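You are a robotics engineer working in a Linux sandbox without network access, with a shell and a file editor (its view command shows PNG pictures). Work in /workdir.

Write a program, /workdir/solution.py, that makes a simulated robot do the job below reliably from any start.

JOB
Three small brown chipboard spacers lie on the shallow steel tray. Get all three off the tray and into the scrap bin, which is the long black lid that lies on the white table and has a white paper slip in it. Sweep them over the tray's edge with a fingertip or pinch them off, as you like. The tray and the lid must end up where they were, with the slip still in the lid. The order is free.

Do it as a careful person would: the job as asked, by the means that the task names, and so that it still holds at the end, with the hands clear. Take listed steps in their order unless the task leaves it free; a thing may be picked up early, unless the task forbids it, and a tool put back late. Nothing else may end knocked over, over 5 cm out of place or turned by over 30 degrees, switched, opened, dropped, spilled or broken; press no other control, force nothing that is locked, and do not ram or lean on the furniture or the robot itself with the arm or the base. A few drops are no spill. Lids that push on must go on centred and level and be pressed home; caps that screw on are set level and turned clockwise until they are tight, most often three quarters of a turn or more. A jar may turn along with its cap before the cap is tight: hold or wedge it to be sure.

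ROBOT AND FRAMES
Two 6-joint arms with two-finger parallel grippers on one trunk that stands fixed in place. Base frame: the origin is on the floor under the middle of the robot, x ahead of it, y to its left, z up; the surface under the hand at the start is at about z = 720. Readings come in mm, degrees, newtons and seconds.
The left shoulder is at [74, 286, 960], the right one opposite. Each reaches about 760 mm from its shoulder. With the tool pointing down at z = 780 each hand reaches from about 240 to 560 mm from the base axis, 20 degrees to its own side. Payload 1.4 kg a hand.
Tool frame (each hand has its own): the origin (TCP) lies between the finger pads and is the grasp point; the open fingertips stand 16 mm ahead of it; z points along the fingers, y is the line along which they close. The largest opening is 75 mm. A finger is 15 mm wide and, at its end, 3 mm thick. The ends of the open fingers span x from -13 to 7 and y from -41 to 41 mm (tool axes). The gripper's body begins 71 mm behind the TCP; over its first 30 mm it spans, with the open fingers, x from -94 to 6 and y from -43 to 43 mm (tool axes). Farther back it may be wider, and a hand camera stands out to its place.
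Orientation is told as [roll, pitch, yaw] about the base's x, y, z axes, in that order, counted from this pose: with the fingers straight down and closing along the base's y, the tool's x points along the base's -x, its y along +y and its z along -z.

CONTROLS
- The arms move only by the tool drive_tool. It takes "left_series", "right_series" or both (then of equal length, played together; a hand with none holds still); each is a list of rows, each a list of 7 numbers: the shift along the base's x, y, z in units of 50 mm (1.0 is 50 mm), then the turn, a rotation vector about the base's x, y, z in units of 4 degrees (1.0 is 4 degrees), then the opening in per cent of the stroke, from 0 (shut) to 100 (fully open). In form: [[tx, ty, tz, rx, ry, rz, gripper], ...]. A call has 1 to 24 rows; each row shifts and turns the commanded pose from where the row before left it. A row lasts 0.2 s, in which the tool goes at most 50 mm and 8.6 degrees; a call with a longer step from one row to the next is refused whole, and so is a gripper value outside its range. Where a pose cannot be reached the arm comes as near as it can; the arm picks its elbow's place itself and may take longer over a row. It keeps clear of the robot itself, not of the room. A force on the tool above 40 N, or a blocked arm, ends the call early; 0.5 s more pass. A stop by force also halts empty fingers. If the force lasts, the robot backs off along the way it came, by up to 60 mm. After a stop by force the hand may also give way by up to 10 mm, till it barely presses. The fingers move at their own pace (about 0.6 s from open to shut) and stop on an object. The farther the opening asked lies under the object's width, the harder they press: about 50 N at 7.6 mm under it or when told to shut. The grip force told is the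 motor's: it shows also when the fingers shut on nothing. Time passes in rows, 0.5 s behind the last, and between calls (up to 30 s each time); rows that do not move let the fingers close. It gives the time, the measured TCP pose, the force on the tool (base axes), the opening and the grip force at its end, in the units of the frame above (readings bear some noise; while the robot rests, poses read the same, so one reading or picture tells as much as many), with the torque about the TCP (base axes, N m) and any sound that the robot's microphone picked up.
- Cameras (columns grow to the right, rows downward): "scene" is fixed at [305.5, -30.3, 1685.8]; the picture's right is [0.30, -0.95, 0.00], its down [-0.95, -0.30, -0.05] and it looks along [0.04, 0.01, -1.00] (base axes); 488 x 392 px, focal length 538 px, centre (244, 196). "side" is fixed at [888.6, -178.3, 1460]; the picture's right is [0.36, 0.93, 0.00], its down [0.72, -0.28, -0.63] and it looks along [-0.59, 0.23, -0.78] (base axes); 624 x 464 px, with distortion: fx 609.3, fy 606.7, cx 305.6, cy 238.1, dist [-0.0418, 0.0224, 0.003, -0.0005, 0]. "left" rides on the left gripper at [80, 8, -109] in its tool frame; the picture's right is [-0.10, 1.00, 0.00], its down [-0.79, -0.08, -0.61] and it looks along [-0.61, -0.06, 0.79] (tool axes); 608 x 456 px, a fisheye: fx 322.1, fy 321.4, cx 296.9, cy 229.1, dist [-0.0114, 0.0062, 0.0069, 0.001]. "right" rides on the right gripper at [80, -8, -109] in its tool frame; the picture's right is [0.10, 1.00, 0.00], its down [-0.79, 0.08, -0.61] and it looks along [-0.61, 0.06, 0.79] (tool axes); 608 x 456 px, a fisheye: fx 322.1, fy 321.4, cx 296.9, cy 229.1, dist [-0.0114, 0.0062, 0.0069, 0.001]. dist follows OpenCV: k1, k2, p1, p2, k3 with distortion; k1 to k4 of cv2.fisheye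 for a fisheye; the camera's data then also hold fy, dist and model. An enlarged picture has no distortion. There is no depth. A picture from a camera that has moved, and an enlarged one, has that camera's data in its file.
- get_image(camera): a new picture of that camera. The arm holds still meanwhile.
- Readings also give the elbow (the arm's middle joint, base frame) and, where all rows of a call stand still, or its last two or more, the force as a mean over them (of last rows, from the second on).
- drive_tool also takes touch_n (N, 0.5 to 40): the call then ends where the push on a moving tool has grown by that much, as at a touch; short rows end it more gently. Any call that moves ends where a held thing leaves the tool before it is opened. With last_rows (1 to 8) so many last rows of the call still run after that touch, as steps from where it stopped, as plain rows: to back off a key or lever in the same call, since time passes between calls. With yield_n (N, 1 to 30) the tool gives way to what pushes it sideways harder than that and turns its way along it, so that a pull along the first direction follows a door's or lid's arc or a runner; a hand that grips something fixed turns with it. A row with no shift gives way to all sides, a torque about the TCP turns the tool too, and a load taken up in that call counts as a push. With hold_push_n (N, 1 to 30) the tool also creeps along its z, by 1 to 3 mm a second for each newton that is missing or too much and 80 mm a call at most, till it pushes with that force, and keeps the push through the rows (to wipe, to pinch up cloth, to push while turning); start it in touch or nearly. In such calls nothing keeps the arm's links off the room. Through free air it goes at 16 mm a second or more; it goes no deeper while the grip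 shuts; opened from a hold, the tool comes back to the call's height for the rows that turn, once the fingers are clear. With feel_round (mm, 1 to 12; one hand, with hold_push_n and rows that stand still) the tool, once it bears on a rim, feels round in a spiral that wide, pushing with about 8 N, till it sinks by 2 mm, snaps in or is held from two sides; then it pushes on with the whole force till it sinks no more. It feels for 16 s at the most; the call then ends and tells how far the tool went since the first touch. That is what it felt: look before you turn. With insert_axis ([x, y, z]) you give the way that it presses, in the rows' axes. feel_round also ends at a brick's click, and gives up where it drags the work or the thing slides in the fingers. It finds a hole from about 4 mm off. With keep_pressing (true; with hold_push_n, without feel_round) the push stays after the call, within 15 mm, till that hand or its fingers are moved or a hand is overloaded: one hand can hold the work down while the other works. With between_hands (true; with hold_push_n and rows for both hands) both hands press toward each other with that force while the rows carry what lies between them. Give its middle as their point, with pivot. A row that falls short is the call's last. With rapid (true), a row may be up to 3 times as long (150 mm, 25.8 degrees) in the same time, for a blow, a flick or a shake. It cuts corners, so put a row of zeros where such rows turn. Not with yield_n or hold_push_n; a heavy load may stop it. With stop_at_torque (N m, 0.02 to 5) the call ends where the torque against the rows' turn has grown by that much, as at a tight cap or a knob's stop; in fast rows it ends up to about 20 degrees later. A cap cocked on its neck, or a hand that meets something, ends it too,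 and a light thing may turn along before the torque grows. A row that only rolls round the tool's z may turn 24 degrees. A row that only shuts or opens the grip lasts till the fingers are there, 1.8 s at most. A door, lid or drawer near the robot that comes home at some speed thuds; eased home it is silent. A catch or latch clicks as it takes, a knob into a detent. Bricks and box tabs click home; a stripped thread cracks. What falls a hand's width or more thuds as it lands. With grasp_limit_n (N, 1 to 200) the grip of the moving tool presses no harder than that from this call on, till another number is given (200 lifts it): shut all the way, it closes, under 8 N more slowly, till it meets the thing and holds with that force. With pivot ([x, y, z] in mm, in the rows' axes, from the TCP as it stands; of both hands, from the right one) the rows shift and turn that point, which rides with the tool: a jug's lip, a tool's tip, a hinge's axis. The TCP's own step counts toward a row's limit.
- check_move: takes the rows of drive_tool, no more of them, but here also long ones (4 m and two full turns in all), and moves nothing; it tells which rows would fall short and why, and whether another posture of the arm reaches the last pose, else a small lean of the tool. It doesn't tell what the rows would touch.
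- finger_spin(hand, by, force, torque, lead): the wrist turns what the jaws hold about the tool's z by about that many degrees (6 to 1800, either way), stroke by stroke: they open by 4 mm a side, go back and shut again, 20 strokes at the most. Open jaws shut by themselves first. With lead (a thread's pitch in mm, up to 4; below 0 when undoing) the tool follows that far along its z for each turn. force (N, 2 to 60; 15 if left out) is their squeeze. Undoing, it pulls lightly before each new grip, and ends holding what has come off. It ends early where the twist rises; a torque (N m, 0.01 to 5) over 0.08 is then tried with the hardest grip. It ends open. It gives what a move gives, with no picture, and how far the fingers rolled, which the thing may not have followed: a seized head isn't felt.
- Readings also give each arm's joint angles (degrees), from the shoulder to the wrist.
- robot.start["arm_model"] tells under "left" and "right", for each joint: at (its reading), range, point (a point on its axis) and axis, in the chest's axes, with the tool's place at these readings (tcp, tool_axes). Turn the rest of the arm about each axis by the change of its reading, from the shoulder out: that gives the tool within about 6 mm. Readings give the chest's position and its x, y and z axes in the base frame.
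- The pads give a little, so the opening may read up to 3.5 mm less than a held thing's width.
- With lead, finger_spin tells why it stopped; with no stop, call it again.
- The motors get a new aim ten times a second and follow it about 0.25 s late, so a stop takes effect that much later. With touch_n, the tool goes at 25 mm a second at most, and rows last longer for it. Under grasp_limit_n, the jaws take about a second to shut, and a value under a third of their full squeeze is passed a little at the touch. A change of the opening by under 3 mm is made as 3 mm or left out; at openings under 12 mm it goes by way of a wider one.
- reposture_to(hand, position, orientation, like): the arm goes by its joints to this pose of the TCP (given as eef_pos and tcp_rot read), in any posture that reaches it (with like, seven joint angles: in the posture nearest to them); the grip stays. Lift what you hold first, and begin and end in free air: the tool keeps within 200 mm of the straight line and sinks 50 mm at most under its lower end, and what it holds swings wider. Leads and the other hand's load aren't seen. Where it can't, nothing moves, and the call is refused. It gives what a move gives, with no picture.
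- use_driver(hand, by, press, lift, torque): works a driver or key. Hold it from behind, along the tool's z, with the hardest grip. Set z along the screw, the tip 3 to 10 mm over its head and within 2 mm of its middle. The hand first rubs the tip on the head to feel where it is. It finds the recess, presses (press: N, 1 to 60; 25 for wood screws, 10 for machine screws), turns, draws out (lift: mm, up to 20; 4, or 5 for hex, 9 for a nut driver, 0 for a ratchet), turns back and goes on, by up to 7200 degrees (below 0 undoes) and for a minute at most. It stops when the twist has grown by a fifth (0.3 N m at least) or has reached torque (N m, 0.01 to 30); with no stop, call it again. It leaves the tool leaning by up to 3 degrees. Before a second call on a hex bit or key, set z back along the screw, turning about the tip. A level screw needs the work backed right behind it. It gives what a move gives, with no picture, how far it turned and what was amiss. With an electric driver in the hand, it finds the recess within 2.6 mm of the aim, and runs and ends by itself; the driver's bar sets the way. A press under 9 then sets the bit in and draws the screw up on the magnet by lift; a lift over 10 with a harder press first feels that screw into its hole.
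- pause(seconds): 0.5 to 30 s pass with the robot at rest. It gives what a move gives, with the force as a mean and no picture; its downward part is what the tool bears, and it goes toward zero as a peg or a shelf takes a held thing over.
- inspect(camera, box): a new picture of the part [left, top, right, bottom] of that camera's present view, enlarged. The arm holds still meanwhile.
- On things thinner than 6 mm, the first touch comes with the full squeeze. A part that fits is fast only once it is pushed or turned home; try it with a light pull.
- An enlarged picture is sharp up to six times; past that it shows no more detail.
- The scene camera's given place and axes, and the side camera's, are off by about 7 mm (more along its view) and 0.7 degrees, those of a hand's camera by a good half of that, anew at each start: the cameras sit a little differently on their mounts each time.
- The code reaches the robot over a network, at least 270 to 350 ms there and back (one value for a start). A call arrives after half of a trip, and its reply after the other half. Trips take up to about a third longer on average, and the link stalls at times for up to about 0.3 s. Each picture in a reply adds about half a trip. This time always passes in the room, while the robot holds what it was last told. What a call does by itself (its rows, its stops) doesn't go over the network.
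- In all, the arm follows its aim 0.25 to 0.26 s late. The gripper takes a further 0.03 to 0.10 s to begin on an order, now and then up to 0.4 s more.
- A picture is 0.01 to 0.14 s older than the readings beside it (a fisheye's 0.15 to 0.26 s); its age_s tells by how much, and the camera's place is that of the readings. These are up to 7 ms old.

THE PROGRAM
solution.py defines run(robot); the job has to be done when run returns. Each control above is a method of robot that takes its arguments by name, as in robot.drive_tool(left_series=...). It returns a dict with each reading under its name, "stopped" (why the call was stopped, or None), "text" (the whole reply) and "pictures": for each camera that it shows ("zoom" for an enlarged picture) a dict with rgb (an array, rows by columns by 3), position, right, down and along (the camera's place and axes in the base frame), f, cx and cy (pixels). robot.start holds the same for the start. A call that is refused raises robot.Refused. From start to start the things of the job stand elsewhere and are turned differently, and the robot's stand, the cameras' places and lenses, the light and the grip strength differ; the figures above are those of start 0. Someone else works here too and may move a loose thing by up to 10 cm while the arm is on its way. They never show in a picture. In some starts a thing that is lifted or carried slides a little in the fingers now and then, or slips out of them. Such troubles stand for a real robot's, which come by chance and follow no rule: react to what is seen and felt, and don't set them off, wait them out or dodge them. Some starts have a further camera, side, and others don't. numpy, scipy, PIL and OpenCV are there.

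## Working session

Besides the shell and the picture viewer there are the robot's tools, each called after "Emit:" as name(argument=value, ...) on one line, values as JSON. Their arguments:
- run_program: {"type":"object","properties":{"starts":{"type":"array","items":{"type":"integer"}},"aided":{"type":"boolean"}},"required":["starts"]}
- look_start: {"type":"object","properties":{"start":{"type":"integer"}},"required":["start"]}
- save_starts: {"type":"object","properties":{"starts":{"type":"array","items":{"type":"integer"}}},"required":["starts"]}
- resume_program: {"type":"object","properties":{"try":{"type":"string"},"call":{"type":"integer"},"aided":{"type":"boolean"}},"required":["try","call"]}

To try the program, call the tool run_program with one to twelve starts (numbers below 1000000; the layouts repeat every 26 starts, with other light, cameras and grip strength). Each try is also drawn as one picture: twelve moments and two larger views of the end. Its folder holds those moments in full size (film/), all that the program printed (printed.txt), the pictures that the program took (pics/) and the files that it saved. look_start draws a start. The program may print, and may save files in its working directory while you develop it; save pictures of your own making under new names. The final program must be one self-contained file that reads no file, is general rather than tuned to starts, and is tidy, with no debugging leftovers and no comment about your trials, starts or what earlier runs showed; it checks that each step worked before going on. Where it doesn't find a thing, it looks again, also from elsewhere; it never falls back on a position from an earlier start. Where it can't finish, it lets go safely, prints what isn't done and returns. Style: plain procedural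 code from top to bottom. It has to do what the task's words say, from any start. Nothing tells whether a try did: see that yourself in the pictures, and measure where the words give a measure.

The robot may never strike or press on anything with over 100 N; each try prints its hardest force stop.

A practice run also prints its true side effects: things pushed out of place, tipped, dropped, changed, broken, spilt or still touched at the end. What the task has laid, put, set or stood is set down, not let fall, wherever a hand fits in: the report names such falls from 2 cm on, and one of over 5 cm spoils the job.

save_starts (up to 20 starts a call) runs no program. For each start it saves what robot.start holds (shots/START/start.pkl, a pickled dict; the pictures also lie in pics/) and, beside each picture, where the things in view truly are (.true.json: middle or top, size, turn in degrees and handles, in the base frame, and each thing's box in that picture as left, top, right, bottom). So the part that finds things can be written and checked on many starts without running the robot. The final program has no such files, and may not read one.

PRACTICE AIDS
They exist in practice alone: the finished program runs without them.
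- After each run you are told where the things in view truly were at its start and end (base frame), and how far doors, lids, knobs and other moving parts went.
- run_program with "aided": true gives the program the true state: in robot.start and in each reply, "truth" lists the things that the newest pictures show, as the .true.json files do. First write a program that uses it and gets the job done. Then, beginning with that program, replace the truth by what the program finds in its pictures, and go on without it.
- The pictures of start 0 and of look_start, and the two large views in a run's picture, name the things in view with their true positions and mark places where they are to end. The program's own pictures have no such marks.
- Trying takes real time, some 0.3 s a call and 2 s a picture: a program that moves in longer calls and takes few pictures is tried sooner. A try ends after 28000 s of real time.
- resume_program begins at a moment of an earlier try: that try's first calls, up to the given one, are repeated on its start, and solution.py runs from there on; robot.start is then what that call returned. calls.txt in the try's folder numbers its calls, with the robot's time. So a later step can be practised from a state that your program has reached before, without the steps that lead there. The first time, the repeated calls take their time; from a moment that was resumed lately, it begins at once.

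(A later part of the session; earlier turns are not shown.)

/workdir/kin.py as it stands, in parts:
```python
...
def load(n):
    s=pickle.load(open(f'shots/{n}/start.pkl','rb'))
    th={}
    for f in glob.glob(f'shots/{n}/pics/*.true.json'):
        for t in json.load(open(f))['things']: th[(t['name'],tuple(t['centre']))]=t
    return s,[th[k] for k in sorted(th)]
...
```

Emit:
run_program(starts=[0], aided=true)

```text
start 0: the program ran to its end; ended at 42 s after 38 calls; force stops 0; side effects: none; picture: runs/004_start0/film.png
truly, at the start (base frame, mm): chipboard offcut middle [545.0, -140.0, 782.0], turned -176.0 degrees; long black lid middle [473.0, 30.0, 748.0], turned -176.0 degrees; chipboard offcut middle [485.0, -144.0, 782.0], turned -176.0 degrees; chipboard offcut middle [426.0, -149.0, 782.0], turned -176.0 degrees; steel glue dish middle [485.0, -144.0, 783.0], turned 94.0 degrees; white paper slip middle [418.0, 89.0, 725.0], its own corners [[440.0, 135.0, 724.0], [390.0, 132.0, 724.0], [396.0, 42.0, 724.0], [446.0, 46.0, 724.0]], 100% lying open; empty tape core middle [450.0, -438.0, 729.0], turned 90.0 degrees
truly, at the end (base frame, mm): chipboard offcut middle [545.0, -140.0, 782.0], turned -176.0 degrees; long black lid middle [473.0, 30.0, 748.0], turned -176.0 degrees; chipboard offcut middle [485.0, -144.0, 782.0], turned -176.0 degrees; chipboard offcut middle [426.0, -149.0, 782.0], turned -176.0 degrees; steel glue dish middle [485.0, -144.0, 783.0], turned 94.0 degrees; white paper slip middle [418.0, 89.0, 725.0], its own corners [[440.0, 135.0, 724.0], [390.0, 132.0, 724.0], [396.0, 42.0, 724.0], [446.0, 46.0, 724.0]], 100% lying open; empty tape core middle [450.0, -438.0, 729.0], turned 90.0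 degrees; strapped black board pack middle [557.0, -31.0, 448.0], turned 90.0 degrees
0 0.1 None []
[-2, 0, 0] 16.3 [488.2, -143.5, 821.5] [0.1, -0.1, 94.2] [-1.5, -0.4, 1.2] 49.0 0.2 None []
[-2, 0, 0] 17.3 [485.7, -143.4, 819.4] [0.4, 0.0, 94.3] [4.2, 1.4, -0.2] 49.0 0.0 None []
[0, 2, 0] 18.4 [485.6, -142.9, 819.5] [0.4, 0.1, 94.3] [4.6, 2.0, -0.3] 49.0 0.0 None []
[0, 2, 0] 19.4 [485.3, -141.7, 819.8] [0.4, 0.1, 94.3] [-2.7, -1.8, -0.8] 49.0 0.0 None []
[0, 2, 0] 20.5 [485.1, -140.6, 820.1] [0.3, 0.0, 94.3] [-4.1, -2.5, -1.1] 49.0 0.1 None []
[0, -2, 0] 21.6 [485.9, -141.5, 820.4] [0.2, 0.0, 94.2] [-2.8, -1.8, -1.4] 49.0 0.0 None []
[0, -2, 0] 22.6 [486.2, -141.9, 820.2] [0.2, 0.0, 94.1] [-0.3, -1.2, -1.0] 49.0 0.2 None []
[0, -2, 0] 23.6 [485.0, -143.1, 818.8] [0.4, 0.1, 94.1] [4.2, 2.2, -0.2] 49.0 0.1 None []
[0, 0, 2] 24.6 [484.7, -143.3, 818.6] [0.5, 0.1, 94.1] [3.8, 2.6, -0.9] 49.0 0.1 None []
[0, 0, 2] 25.7 [483.3, -143.0, 818.8] [0.7, 0.2, 94.2] [2.3, 1.1, -1.0] 49.0 0.2 None []
[0, 0, 2] 26.8 [482.1, -144.0, 819.0] [1.0, 0.3, 94.2] [0.8, 0.8, -2.0] 49.0 0.1 None []
[0, 0, -2] 27.9 [482.2, -143.9, 818.9] [1.0, 0.3, 94.2] [1.2, 0.6, -1.2] 49.0 0.0 None []
[0, 0, -2] 28.9 [482.3, -143.8, 818.9] [1.0, 0.3, 94.2] [1.5, 1.5, -0.9] 49.0 0.1 None []
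[0, 0, -2] 29.9 [483.4, -143.7, 818.5] [0.7, 0.2, 94.2] [1.9, 0.9, -0.9] 49.0 0.2 None []
[0, 0, -2] 31.0 [484.6, -142.9, 818.5] [0.4, 0.1, 94.2] [1.9, 1.9, 0.4] 49.0 0.1 None []
[0, 0, -2] 32.0 [484.6, -142.6, 817.6] [0.3, 0.1, 94.2] [0.3, 0.0, -0.2] 49.0 0.1 None []
{'stopped': None, 'text': 'right hand would fall short: row 1 (row 1: joint 4 at its end (1 is at the shoulder); short by 86.0 mm and 0.0 degrees; no clear posture reaches the last pose from here; it does with the tool turned by [2.0, -30.0, 0.0] degrees about the base axes)', 'right hand would fall short': 'row 1 (row 1: joint 4 at its end (1 is at the shoulder); short by 86.0 mm and 0.0 degrees; no clear posture reaches the last pose from here; it does with the tool turned by [2.0, -30.0, 0.0] degrees about the base axes)', 'pictures': {}}
touch 34.1 [485.2, -142.4, 816.8] [0.1, 0.0, 94.2] [1.4, 1.1, -0.1] 49.0 0.0 stopped in row 2 (right hand): the force on the tool changed by as much as was asked; the commanded pose now lies on the row's line, as far along as the tool got []
close 38.3 [485.3, -142.5, 816.8] [0.2, 0.0, 94.2] [0.2, -0.1, -0.6] 0.0 30.2 None []
lift 40.6 [483.5, -142.5, 849.5] [1.1, 0.4, 94.3] [5.5, 2.1, -1.8] 0.0 31.0 None []
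end 40.6 [483.5, -142.5, 849.5] [1.1, 0.4, 94.3] [5.5, 2.1, -1.8] 0.0 31.0 None []
```

```bash
cd /workdir; ls runs/004_start0 runs/004_start0/*/; cut -c1-400 runs/004_start0/printed.txt | head -14; head -8 runs/004_start0/calls.txt | cut -c1-200; python3 - <<'E'
import pickle,cv2,numpy as np
log=pickle.load(open('runs/004_start0/log.pkl','rb'))
ims=[cv2.resize(list(r['pictures'].values())[0]['rgb'][:,:,::-1],(608,456)) for t,r in log if t in('img','zoom')]
while len(ims)%3: ims.append(ims[0]*0)
cv2.imwrite('view/a.png',np.vstack([np.hstack(ims[i:i+3]) for i in range(0,len(ims),3)]))
E
```

```text
runs/004_start0:
calls.txt
film
film.png
log.pkl
pics
printed.txt
solution.py

runs/004_start0/film/:
00_0s.png
01_6s.png
02_12s.png
03_12s.png
04_17s.png
05_23s.png
06_28s.png
07_34s.png
08_41s.png
09_41s.png
10_41s.png
11_42s.png

runs/004_start0/pics/:
000_left.json
000_left.png
000_right.json
000_right.png
000_scene.json
000_scene.png
000_side.json
000_side.png
005_right.json
005_right.png
007_right.json
007_right.png
009_right.json
009_right.png
010_zoom.json
010_zoom.png
036_right.json
036_right.png
039_right.json
039_right.png
041_right.json
041_right.png
044_right.json
044_right.png
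045_scene.json
045_scene.png
hover 3.5 [483.5, -145.2, 874.8] [-0.1, -0.3, 93.4] [-7.3, -3.6, -0.9] 75.0 0.0 None []
zero 4.8 [483.5, -145.1, 874.9] [-0.1, -0.3, 93.3] [-5.2, -3.1, -1.1] 75.0 0.1 None []
zero 6.0 [483.5, -145.1, 874.9] [-0.1, -0.3, 93.4] [-5.5, -2.4, -0.4] 75.0 0.0 None []
open65 8.3 [483.9, -144.0, 874.3] [0.0, -0.1, 93.7] [-4.7, -3.0, -0.7] 49.0 0.0 None []
hover2 10.1 [487.7, -143.4, 827.0] [-0.5, -0.3, 94.0] [4.2, 2.9, 0.5] 49.0 0.1 None []
2.79 times; it has an f, cx and cy of its own {'position': array([ 499.4, -223. ,  935.5]), 'right': array([-0.9859, -0.1667, -0.0078]), 'down': array([-0.1361,  0.7767,  0.6151]), 'along': array([-0.0965,  0.6075, -0.7885]), 'f': 899.5, 'cx': 293.6, 'cy': 440.6, 'age_s': 0.233, 'rgb': (608, 608, 3)}
[2, 0, 0] 12.1 [487.3, -143.6, 825.8] [-0.3, -0.2, 93.9] [-1.5, 0.4, -1.5] 49.0 0.2 None []
[2, 0, 0] 13.2 [488.6, -142.7, 825.0] [-0.3, -0.2, 94.0] [-5.2, -2.7, -0.4] 49.0 0.1 None []
[2, 0, 0] 14.2 [490.8, -142.4, 824.8] [-0.4, -0.2, 94.1] [-6.7, -2.0, 0.4] 49.0 0.2 None []
[-2, 0, 0] 15.3 [490.7, -141.9, 824.9] [-0.4, -0.3, 94.2] [-0.4, 0.3, 1.3] 49.0 0.1 None []
[-2, 0, 0] 16.3 [488.2, -143.5, 821.5] [0.1, -0.1, 94.2] [-1.5, -0.4, 1.2] 49.0 0.2 None []
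[-2, 0, 0] 17.3 [485.7, -143.4, 819.4] [0.4, 0.0, 94.3] [4.2, 1.4, -0.2] 49.0 0.0 None []
[0, 2, 0] 18.4 [485.6, -142.9, 819.5] [0.4, 0.1, 94.3] [4.6, 2.0, -0.3] 49.0 0.0 None []
[0, 2, 0] 19.4 [485.3, -141.7, 819.8] [0.4, 0.1, 94.3] [-2.7, -1.8, -0.8] 49.0 0.0 None []
1 3.5 s drive_tool
2 4.8 s drive_tool
3 6.0 s drive_tool
4 6.3 s get_image
5 8.3 s drive_tool
6 8.6 s get_image
7 10.1 s drive_tool
8 10.4 s get_image
```

View /workdir/view/a.png

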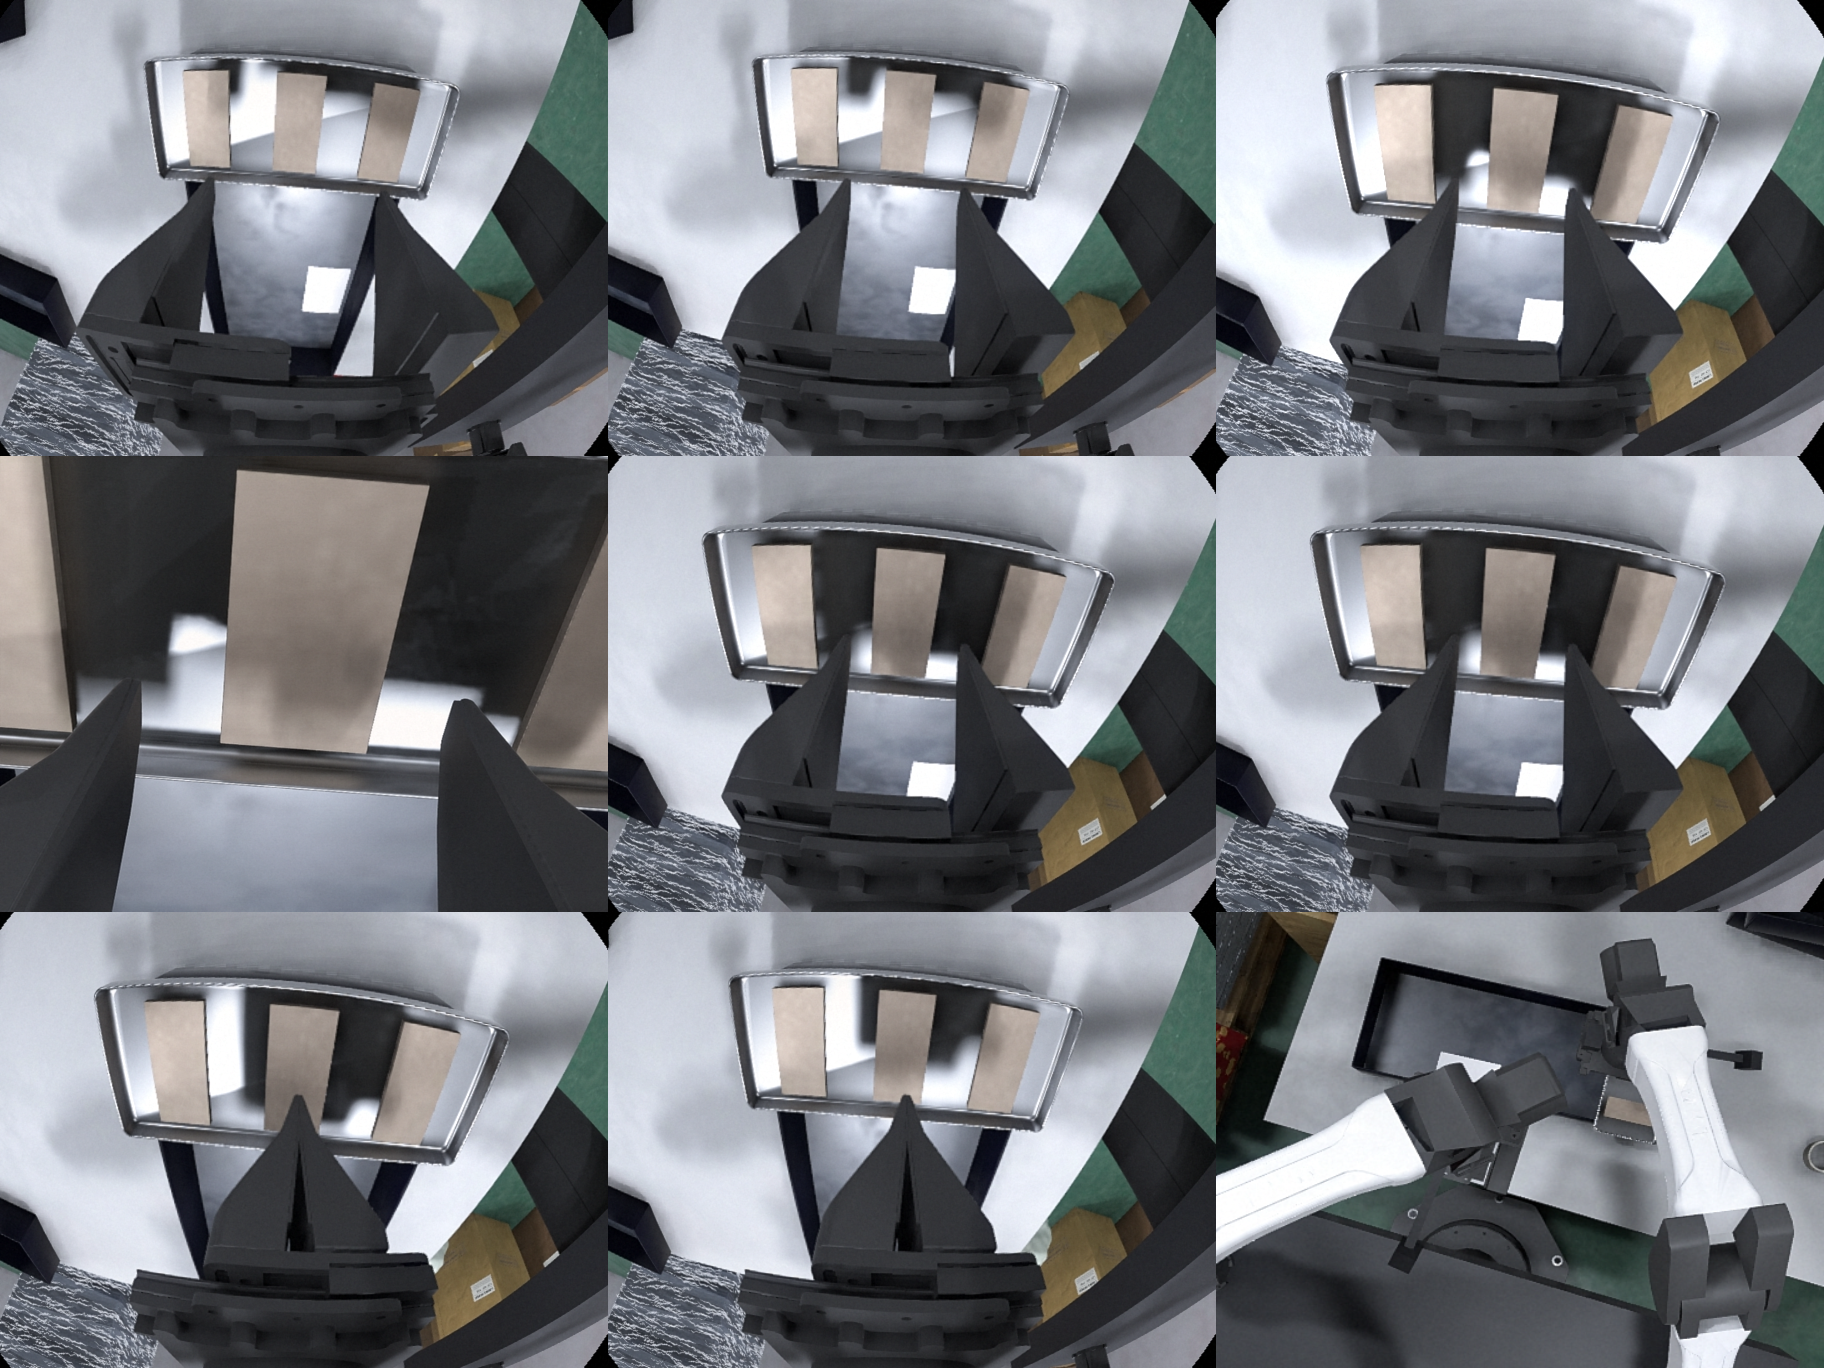

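```bash
cd /workdir; cat > vis.py <<'E'
import cv2
import numpy as np
from scipy.ndimage import map_coordinates
from scipy.optimize import least_squares
from scipy.spatial.transform import Rotation

SPACER = np.array([70.0, 30.0, 4.0])


def turn(rotvec_deg):
    return Rotation.from_rotvec(np.asarray(rotvec_deg, float), degrees=True).as_matrix()


def project(pic, points):
    q = np.asarray(points, float) - pic["position"]
    x, y, z = q @ pic["right"], q @ pic["down"], q @ pic["along"]
    if pic.get("model") == "fisheye":
        r = np.hypot(x, y) + 1e-9
        t = np.arctan2(r, z)
        k = pic["dist"]
        s = t * (1 + k[0] * t**2 + k[1] * t**4 + k[2] * t**6 + k[3] * t**8) / r
        x, y = x * s, y * s
    else:
        z = np.maximum(z, 1e-3)
        x, y = x / z, y / z
        if pic.get("model") == "radial":
            k1, k2, p1, p2, k3 = pic["dist"]
            r2 = x * x + y * y
            s = 1 + k1 * r2 + k2 * r2**2 + k3 * r2**3
            x, y = (x * s + 2 * p1 * x * y + p2 * (r2 + 2 * x * x),
                    y * s + p1 * (r2 + 2 * y * y) + 2 * p2 * x * y)
    return np.stack([pic["f"] * x + pic["cx"], pic.get("fy", pic["f"]) * y + pic["cy"]], -1)


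def balanced(pic):
    rgb = pic["rgb"].astype(np.float32)
    top, low = rgb.max(2), rgb.min(2)
    grey = (top < 250) & (low > 70) & (top - low < 0.2 * top)
    if grey.sum() < 500:
        return rgb
    tint = np.median(rgb[grey] / rgb[grey].mean(1, keepdims=True), 0)
    return rgb / tint


def top_view(pic, image, corner, size, z, step):
    xs, ys = np.arange(0, size[0], step) + corner[0], np.arange(0, size[1], step) + corner[1]
    grid = np.stack([*np.meshgrid(xs, ys), np.full((len(ys), len(xs)), z)], -1)
    uv = project(pic, grid).astype(np.float32)
    seen = (uv >= 0).all(-1) & (uv[..., 0] <= image.shape[1] - 1) & (uv[..., 1] <= image.shape[0] - 1)
    return cv2.remap(image, uv[..., 0], uv[..., 1], cv2.INTER_LINEAR), seen


def brown(rgb):
    r, g, b = rgb[..., 0], rgb[..., 1], rgb[..., 2]
    warm = (r - b) / (r + 1)
    hue = (g - b) / np.maximum(r - b, 1)
    return (warm > 0.085) & (warm < 0.42) & (hue > 0.15) & (hue < 0.8) & (r > 60)


def find_spacers(pic, corner, size, z, step=1.0, loose=0.25):
    view, seen = top_view(pic, cv2.GaussianBlur(balanced(pic), (0, 0), 0.8), corner, size, z, step)
    k = int(7 / step) | 1
    mask = cv2.morphologyEx((brown(view) & seen).astype(np.uint8), cv2.MORPH_OPEN, cv2.getStructuringElement(cv2.MORPH_ELLIPSE, (k, k)))
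    found = []
    for outline in cv2.findContours(mask, cv2.RETR_EXTERNAL, cv2.CHAIN_APPROX_NONE)[0]:
        middle, (a, b), angle = cv2.minAreaRect(outline)
        if a < b:
            a, b, angle = b, a, angle + 90
        fill = cv2.contourArea(outline) / max(a * b, 1)
        if abs(a * step / SPACER[0] - 1) < loose and abs(b * step / SPACER[1] - 1) < loose + 0.1 and fill > 0.7:
            found.append((np.array([*(np.array(middle) * step + corner), z]), turn([0, 0, angle]), a * step, b * step, fill))
    return found


def outline_points(n_long=24, n_short=14):
    a, b = SPACER[:2] / 2
    pts, out = [], []
    for s in (-1, 1):
        pts += [[x, s * b, 0] for x in np.linspace(3 - a, a - 3, n_long)] + [[s * a, y, 0] for y in np.linspace(2.5 - b, b - 2.5, n_short)]
        out += [[0, s, 0]] * n_long + [[s, 0, 0]] * n_short
    return np.array(pts), np.array(out, float)


def fit_spacer(pic, centre, axes, tilt_sd=8.0, dbg=None):
    image = cv2.GaussianBlur(balanced(pic), (0, 0), 0.8)
    pts, out = outline_points()
    along = np.cross(out, [0, 0, 1])
    first = axes
    for reach in (5.0, 3.0, 1.5, 1.0):
        world = centre + pts @ axes.T
        uv = project(pic, world)
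        tangent = project(pic, world + along @ axes.T) - uv
        normal = tangent[:, ::-1] * [1, -1] / np.linalg.norm(tangent, axis=1, keepdims=True)
        scale = ((project(pic, world + out @ axes.T) - uv) * normal).sum(1)
        normal *= np.sign(scale)[:, None]
        span = max(reach * np.abs(scale).mean(), 2.0) + 1.5
        offsets = np.arange(-span, span, 0.25)
        at = uv[:, None] + normal[:, None] * offsets[:, None]
        profile = np.stack([map_coordinates(image[..., c], [at[..., 1], at[..., 0]], order=1) for c in range(3)], -1)
        slope = profile[:, 6:] - profile[:, :-6]
        strength = np.abs(slope.mean(-1)) + 3 * np.maximum(slope[..., 2] - slope[..., 0], 0)
        strength *= brown(profile[:, :-6]) | brown(profile[:, :1])
        peak = np.zeros(strength.shape, bool)
        peak[:, 1:-1] = (strength[:, 1:-1] >= strength[:, 2:]) & (strength[:, 1:-1] > strength[:, :-2])
        peak &= strength > np.maximum(12, 0.35 * strength.max(1, keepdims=True))
        good = peak.any(1) & brown(profile[:, 0])
        if good.sum() < 20:
            return None
        edge = uv + normal * offsets[3:-3][peak.argmax(1)][:, None]

        def misfit(x):
            c, r = centre + x[:3], turn(x[3:]) @ axes
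            gap = ((project(pic, c + pts[good] @ r.T) - edge[good]) * normal[good]).sum(1)
            return np.r_[gap, 57.3 * np.cross(r[:, 2], first[:, 2]) / tilt_sd * 0.5]

        fit = least_squares(misfit, np.zeros(6), loss="soft_l1" if reach > 2 else "cauchy", f_scale=0.5)
        centre, axes = centre + fit.x[:3], turn(fit.x[3:]) @ axes
    inl = np.abs(fit.fun[:-3]) < 0.8
    if dbg is not None:
        dbg.append((edge[good], inl, project(pic, centre + pts @ axes.T)))
    return centre, axes, inl.sum() / len(pts), np.sqrt(np.mean(fit.fun[:-3][inl] ** 2))
E
cat > t1.py <<'E'
import pickle,sys,time
from vis import *
np.set_printoptions(precision=1,suppress=True,linewidth=200)
log=pickle.load(open(sys.argv[1],'rb'))
for t,r in log:
    if t in('img','zoom'):
        c,pic=list(r['pictures'].items())[0]
        if c=='scene':continue
        t0=time.time()
        print(c,pic['position'])
        for s in find_spacers(pic,np.array([300,-300]),(400,300),784):
            f=fit_spacer(pic,s[0],s[1])
            if f is None: print('  none',s[0]);continue
            print('  ',s[0],np.array(s[2:]),'->',f[0],Rotation.from_matrix(f[1]).as_euler('zyx',degrees=True),np.degrees(f[1][:2,2]),round(f[2],2),round(f[3],2))
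        print(time.time()-t0)
E
python3 t1.py runs/004_start0/log.pkl
```

```text
right [ 495.6 -225.2  983.6]
   [ 544.3 -151.2  784. ] [70.2 33.1  0.9] -> [ 545.1 -150.2  781.7] [94.9  2.4 -1.3] [2.4 1.3] 0.95 0.29
   [ 424.2 -159.7  784. ] [71.  31.5  0.9] -> [ 424.4 -160.2  786. ] [94.7  0.3 -1.9] [0.3 1.9] 0.95 0.2
0.20548510551452637
right [ 496.5 -223.8  982.9]
   [ 544.5 -152.   784. ] [70.1 31.5  0.9] -> [ 545.3 -150.9  781.7] [94.8  2.4 -1.4] [2.4 1.4] 0.97 0.22
   [ 485.4 -156.1  784. ] [70.6 31.2  0.9] -> [ 485.  -156.   784.6] [94.5  2.3 -1.7] [2.3 1.7] 1.0 0.22
   [ 424.9 -160.1  784. ] [71.4 31.9  0.9] -> [ 424.9 -160.6  786.2] [94.7  1.1 -2.5] [1.1 2.5] 0.95 0.24
0.24399304389953613
right [ 499.5 -223.   935.5]
   [ 545.7 -150.7  784. ] [70.  31.1  0.9] -> [ 546.1 -149.8  783.2] [94.4  2.2 -2.3] [2.2 2.3] 1.0 0.25
   [ 486.3 -154.5  784. ] [69.9 31.6  0.9] -> [ 486.3 -154.5  785.8] [94.4  0.8 -2.2] [0.8 2.2] 0.97 0.28
   [ 425.7 -158.1  784. ] [72.2 32.4  0.9] -> [ 427.2 -159.2  788.1] [94.4  2.4 -3. ] [2.4 3. ] 0.76 0.22
0.2399272918701172
zoom [ 499.4 -223.   935.5]
0.06643414497375488
right [ 498.9 -221.6  926.6]
   [ 546.2 -150.1  784. ] [70.  31.1  0.9] -> [ 546.8 -149.3  783.4] [94.4  1.8 -2.5] [1.8 2.5] 1.0 0.16
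   [ 486.9 -153.9  784. ] [69.9 31.3  0.9] -> [ 486.9 -154.2  786.2] [94.4 -0.5 -2.9] [-0.5  2.9] 1.0 0.25
   [ 426.1 -157.5  784. ] [71.2 32.2  0.9] -> [ 427.6 -158.6  787.7] [94.2  2.4 -2.8] [2.4 2.8] 0.79 0.23
0.24541974067687988
right [ 499.  -222.1  925.6]
   [ 546.1 -150.4  784. ] [69.7 30.7  0.9] -> [ 546.7 -149.9  783.7] [94.3  1.8 -2.6] [1.8 2.6] 1.0 0.16
   [ 486.8 -154.2  784. ] [70.1 31.2  0.9] -> [ 486.9 -154.7  786.2] [94.4 -0.5 -2.9] [-0.5  2.9] 0.99 0.27
   [ 425.9 -157.7  784. ] [71.8 32.2  0.9] -> [ 427.5 -159.2  788. ] [94.4  1.7 -2.7] [1.7 2.7] 0.78 0.23
0.2410416603088379
right [ 499.  -222.2  925.6]
   [ 546.2 -150.4  784. ] [69.8 30.6  0.9] -> [ 546.9 -149.7  783. ] [94.5  2.2 -2.1] [2.2 2.1] 1.0 0.16
   [ 486.8 -155.   784. ] [68.8 31.3  0.8] -> [ 486.9 -154.8  786.1] [94.4  1.3 -3.5] [1.3 3.5] 0.86 0.23
   [ 426.  -157.8  784. ] [71.8 32.4  0.9] -> [ 427.  -159.   787.3] [94.4  1.4 -2.4] [1.4 2.4] 0.96 0.19
0.23940014839172363
right [ 499.  -221.9  958.8]
   [ 545.5 -151.3  784. ] [70.5 31.8  0.9] -> [ 546.1 -150.6  783. ] [94.8  2.8 -1.5] [2.8 1.5] 1.0 0.22
   [ 485.8 -155.5  784. ] [70.3 31.6  0.9] -> [ 485.9 -155.9  786.8] [94.3 -0.5 -2.3] [-0.5  2.3] 0.95 0.19
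   [ 425.1 -159.2  784. ] [71.9 32.2  0.9] -> [ 425.7 -160.2  787.3] [94.8  1.4 -2.7] [1.4 2.7] 0.97 0.24
0.23662829399108887
```

```bash
cd /workdir; cat > t2.py <<'E'
import pickle,sys,time
from vis import *
np.set_printoptions(precision=1,suppress=True,linewidth=200)
log=pickle.load(open(sys.argv[1],'rb'))
pics=[list(r['pictures'].values())[0] for t,r in log if t in('img','zoom')]
ims=[]
for i in (0,4,3):
    pic=pics[i];d=[]
    f=fit_spacer(pic,np.array([486,-155,785.]),turn([0,0,94.4]),dbg=d)
    print(f[0],Rotation.from_matrix(f[1]).as_euler('zyx',degrees=True),np.degrees(f[1][:2,2]),f[2:])
    e,inl,m=d[0]
    c=m.mean(0).astype(int);h=int((m.max(0)-m.min(0))[1]*.6);k=800/(2*h);w=int(h*.7)
    M=np.array([[k,0,-(c[0]-w)*k],[0,k,-(c[1]-h)*k]])
    im=cv2.warpAffine(pic['rgb'][:,:,::-1].copy(),M,(560,800),flags=cv2.INTER_CUBIC)
    for p,g in zip(e,inl): cv2.circle(im,tuple(np.round(M@[*p,1]).astype(int)),2,(0,255,0) if g else (0,0,255),-1)
    ims.append(im)
cv2.imwrite('view/a.png',np.hstack(ims))
E
python3 t2.py runs/004_start0/log.pkl
```

```text
[ 484.6 -155.4  784.5] [94.5  1.6 -1.5] [1.6 1.5] (np.float64(0.9868421052631579), np.float64(0.24423875260097833))
[ 487.  -154.2  786.2] [94.4 -0.4 -2.9] [-0.4  2.9] (np.float64(1.0), np.float64(0.24012276289861978))Traceback (most recent call last):
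  File "/workdir/t2.py", line 10, in <module>
    print(f[0],Rotation.from_matrix(f[1]).as_euler('zyx',degrees=True),np.degrees(f[1][:2,2]),f[2:])
          ~^^^
TypeError: 'NoneType' object is not subscriptable
```

View /workdir/view/a.png

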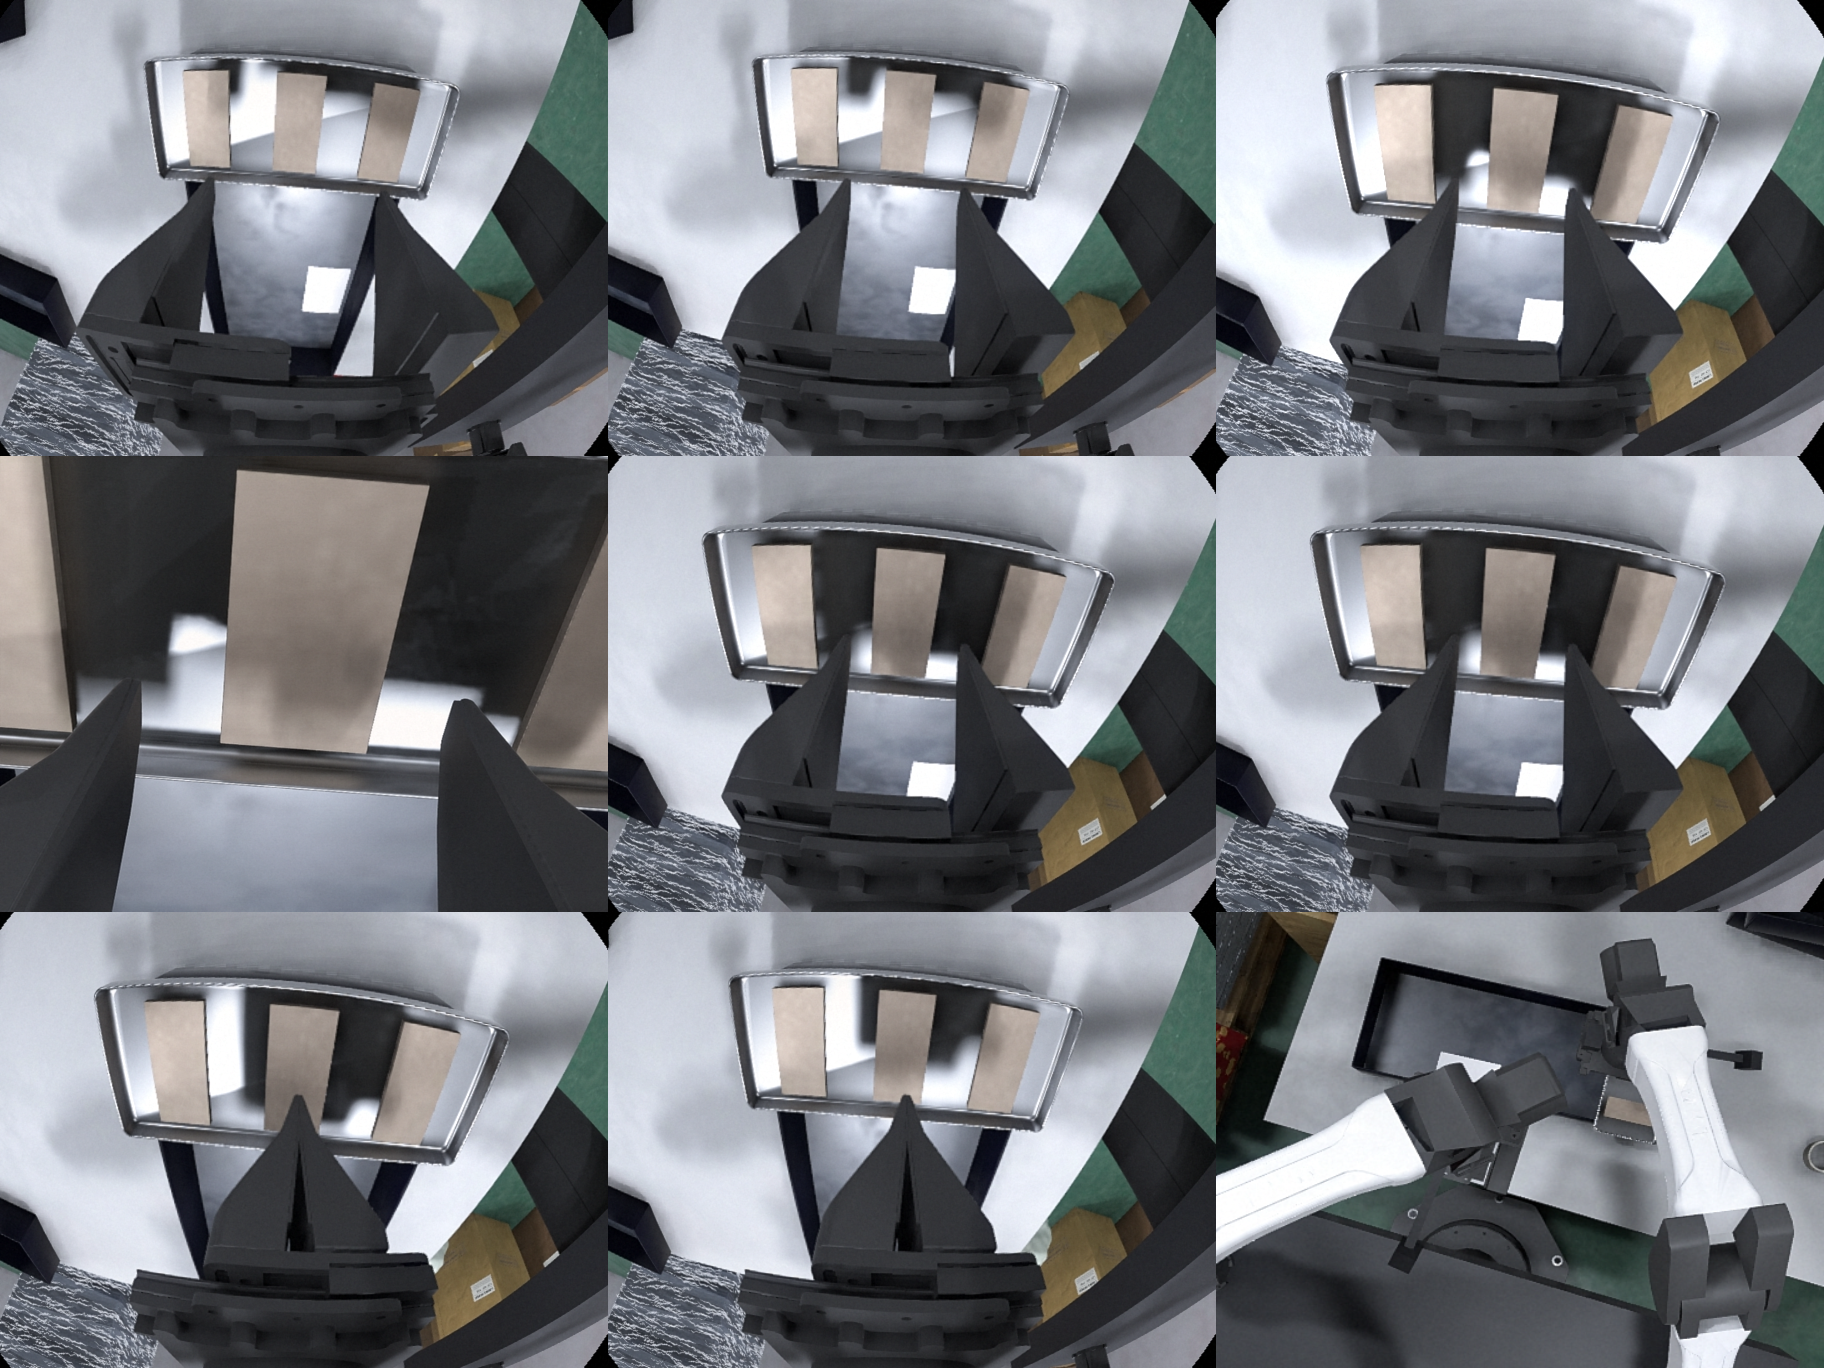

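```bash
cd /workdir; python3 - <<'E'
s=open('vis.py').read()
a=s.index('def balanced');b=s.index('def top_view')
s=s[:a]+'''def tint_of(pic):
    rgb = pic["rgb"].astype(np.float32)
    top, low = rgb.max(2), rgb.min(2)
    grey = (top < 250) & (low > 70) & (top - low < 0.2 * top)
    if grey.sum() < 500:
        return np.ones(3, np.float32)
    return np.median(rgb[grey] / rgb[grey].mean(1, keepdims=True), 0)


def balanced(pic):
    return pic["rgb"].astype(np.float32) / (pic["tint"] if "tint" in pic else tint_of(pic))


'''+s[b:]
open('vis.py','w').write(s)
s=open('t2.py').read()
s=s.replace("pic=pics[i];d=[]","pic=pics[i];d=[];pic['tint']=tint_of(pics[0])").replace('a.png','b.png')
open('t2.py','w').write(s)
E
python3 t2.py runs/004_start0/log.pkl
```

```text
[ 484.6 -155.4  784.5] [94.5  1.6 -1.5] [1.6 1.5] (np.float64(0.9868421052631579), np.float64(0.24423875260097833))
[ 487.  -154.2  786.2] [94.4 -0.3 -2.9] [-0.3  2.9] (np.float64(0.9868421052631579), np.float64(0.248334761134344))
[ 485.9 -154.2  785.5] [94.4  1.5 -2.4] [1.5 2.4] (np.float64(1.0), np.float64(0.13568164622576992))
```

View /workdir/view/b.png

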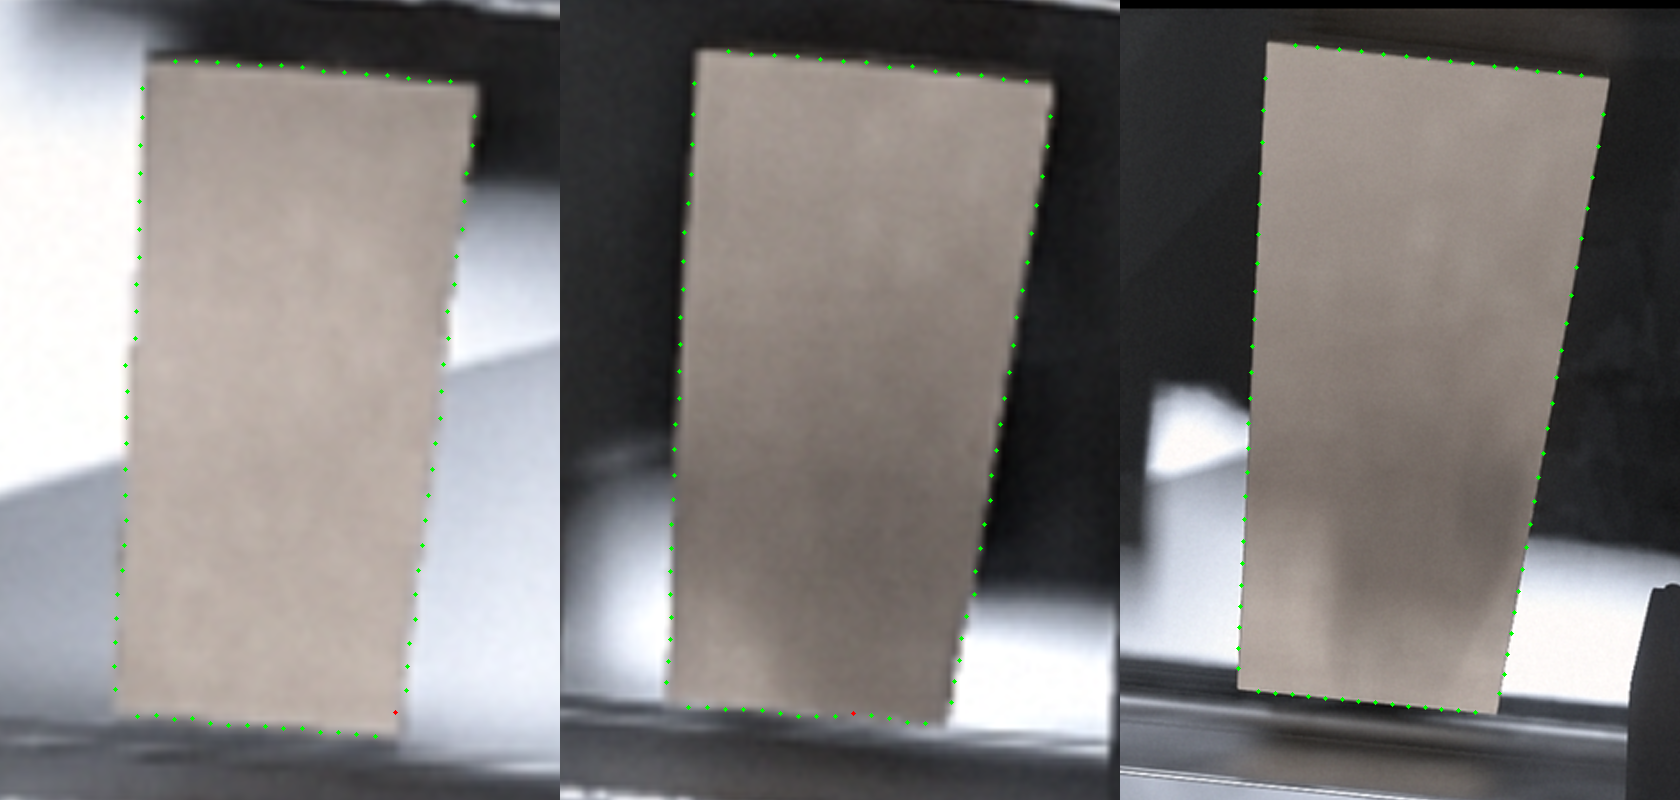

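```bash
cd /workdir; cat > mot.py <<'E'

DOWN = np.diag([-1.0, 1.0, -1.0])


def read_pose(reply, hand):
    return (np.array(reply[hand + "_eef_pos"], float),
            Rotation.from_euler("xyz", reply[hand + "_tcp_rot"], degrees=True).as_matrix() @ DOWN)


def angle_between(a, b):
    return Rotation.from_matrix(a @ b.T).as_rotvec(degrees=True)


def arm_chain(model, joints):
    rot, shift, axes, points = np.eye(3), np.zeros(3), [], []
    for axis, point, now, then in zip(np.array(model["axis"]), np.array(model["point"]), joints, model["at"]):
        axes.append(rot @ axis)
        points.append(rot @ point + shift)
        step = turn(axis * (now - then))
        shift = shift + rot @ (point - step @ point)
        rot = rot @ step
    return rot @ model["tcp"] + shift, rot @ np.array(model["tool_axes"]).T, np.array(axes), np.array(points)


def solve_arm(start, hand, place, axes, joints):
    model = start["arm_model"][hand]
    chest = np.array(start["chest axes"], float)
    place, axes = chest @ (place - start["chest position"]), chest @ axes
    limits = np.array(model["range"], float)
    joints = np.array(joints, float)
    for _ in range(40):
        p, r, spin, points = arm_chain(model, joints)
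        miss = np.r_[place - p, 4 * angle_between(axes, r)]
        if np.linalg.norm(miss) < 0.2:
            break
        jac = np.r_[np.radians(np.cross(spin, p - points)).T, 4 * spin.T]
        step = jac.T @ np.linalg.solve(jac @ jac.T + 0.05 * np.eye(6), miss)
        joints = np.clip(joints + step * min(1, 20 / np.abs(step).max()), limits[:, 0], limits[:, 1])
    return joints, np.linalg.norm(miss)
E
cat > exp2.py <<'E'

import pickle
np.set_printoptions(precision=1,suppress=True,linewidth=200)
def run(robot):
    st=robot.start
    tr=st['truth']
    sp=sorted([t for t in tr if 'chip' in t['name']],key=lambda t:t['centre'][0])
    lid=[t for t in tr if 'lid' in t['name']][0]
    t=sp[1];c=np.array(t['centre'])
    best=None
    for h in('left','right'):
        for flip in (-360,-180,0,180,360):
            yaw=t['yaw']+90+flip
            if abs(yaw)>130: continue
            q=np.array(st[h+'_joint angles']);q[6]=np.clip(q[0]+(yaw if h=='left' else -yaw),-110,110)
            q,e=solve_arm(st,h,np.array([c[0],c[1],850]),turn([0,0,yaw])@DOWN,q)
            cost=e*100+max(0,80-q[3])+max(0,abs(q[6])-90)
            if best is None or cost<best[0]:best=(cost,h,yaw,q)
    _,h,yaw,q=best;print(best)
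    o='left' if h=='right' else 'right'
    S={'r':st}
    cmd={k:read_pose(st,k) for k in(h,o)}
    log=[]
    def show(tag):
        r=S['r'];print(tag,r['time'],'cmd',cmd[h][0],'read',r[h+'_eef_pos'],r[h+'_tcp_rot'],'F',r[h+'_wrist_force'],r[h+'_wrist_torque'],r[h+'_width'],r[h+'_gripper_force'],r['stopped'] or '',end=' ')
    def go(hh,p,R,g,n=None,still=0,**kw):
        d=p-cmd[hh][0];w=angle_between(R,cmd[hh][1])
        n=n or int(max(np.linalg.norm(d)/25,np.linalg.norm(w)/7,1))+1
        S['r']=robot.drive_tool(**{hh+'_series':[[*(d/50/n),*(w/4/n),g]]*n+[[0]*6+[g]]*still},**kw)
        cmd[hh]=(p,R)
    def zoom(cen,ax):
        p,R=read_pose(S['r'],h)
        cam=dict(full);m=S['m']
        cam.update(position=p+R@m[0],right=R@m[1],down=R@m[2],along=R@m[3])
        pts=np.array([cen+ax@[a*45,b*32,0] for a in(-1,1) for b in(-1,1)])
        uv=project(cam,pts);lo,hi=uv.min(0),uv.max(0)
        z=robot.inspect(camera=h,box=[int(lo[0]),int(lo[1]),int(hi[0]),int(hi[1])])['pictures']['zoom'];z['tint']=tint
        f=fit_spacer(z,cen,ax)
        if f is None: print('nofit');return cen,ax
        rel=f[1].T@(p+R@[-3,0,16]-f[0]);a=f[1].T@R[:,2]
        print('\n      tip in spacer frame',rel,'tilt',np.degrees(a[:2]),'yaw',np.degrees((f[1].T@R[:,0])[1]).round(1),'spacer',f[0],np.round(f[2:],2))
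        log.append((S['r'],z,f))
        return f[0],f[1]
    go(o,np.array([170,470*(1 if o=='left' else -1),1000.]),DOWN,100)
    R=turn([0,0,yaw])@DOWN
    go(h,np.array([c[0],c[1],900]),R,64)
    go(h,np.array([c[0],c[1],835]),R,64,4);show('hover')
    full=robot.get_image(camera=h)['pictures'][h];tint=tint_of(full)
    p,Rr=read_pose(S['r'],h)
    S['m']=[Rr.T@(full['position']-p),Rr.T@full['right'],Rr.T@full['down'],Rr.T@full['along']]
    fs=find_spacers(full,c[:2]-150,(300,300),784)
    s=min(fs,key=lambda s:np.linalg.norm(s[0]-c))
    ax=s[1] if s[1][:,0]@R[:,0]<0 else s[1]@turn([0,0,180])
    f=fit_spacer(full,s[0],ax)
    cen,ax=zoom(f[0],f[1])
    for hgt in (25,14):
        p,Rr=read_pose(S['r'],h)
        Rt=ax@DOWN;pt=cen+ax[:,2]*(hgt-4)-Rt@[-3,0,16]
        go(h,cmd[h][0]+pt-p,Rt@Rr.T@cmd[h][1],64,3);show('align')
        cen,ax=zoom(cen,ax)
    for dz in (-7,-3,-3,-3,-3,-3,-3,3,3,3):
        go(h,cmd[h][0]+[0,0,dz],cmd[h][1],64,2,2);show(str(dz))
        cen,ax=zoom(cen,ax)
    go(h,cmd[h][0],cmd[h][1],0,1,grasp_limit_n=20);show('close')
    cen,ax=zoom(cen,ax)
    go(h,cmd[h][0]+[0,0,35],cmd[h][1],0,4);show('lift')
    cen,ax=zoom(cen+[0,0,24],ax)
    robot.get_image(camera=h)
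    if 'side' in st['pictures']:
        uv=project(st['pictures']['side'],read_pose(S['r'],h)[0]+[0,0,30])
        robot.inspect(camera='side',box=[int(uv[0]-70),int(uv[1]-70),int(uv[0]+70),int(uv[1]+70)])
    pickle.dump(log,open('log.pkl','wb'))
E
cat vis.py mot.py exp2.py > solution.py
```

```text
(no output)
```

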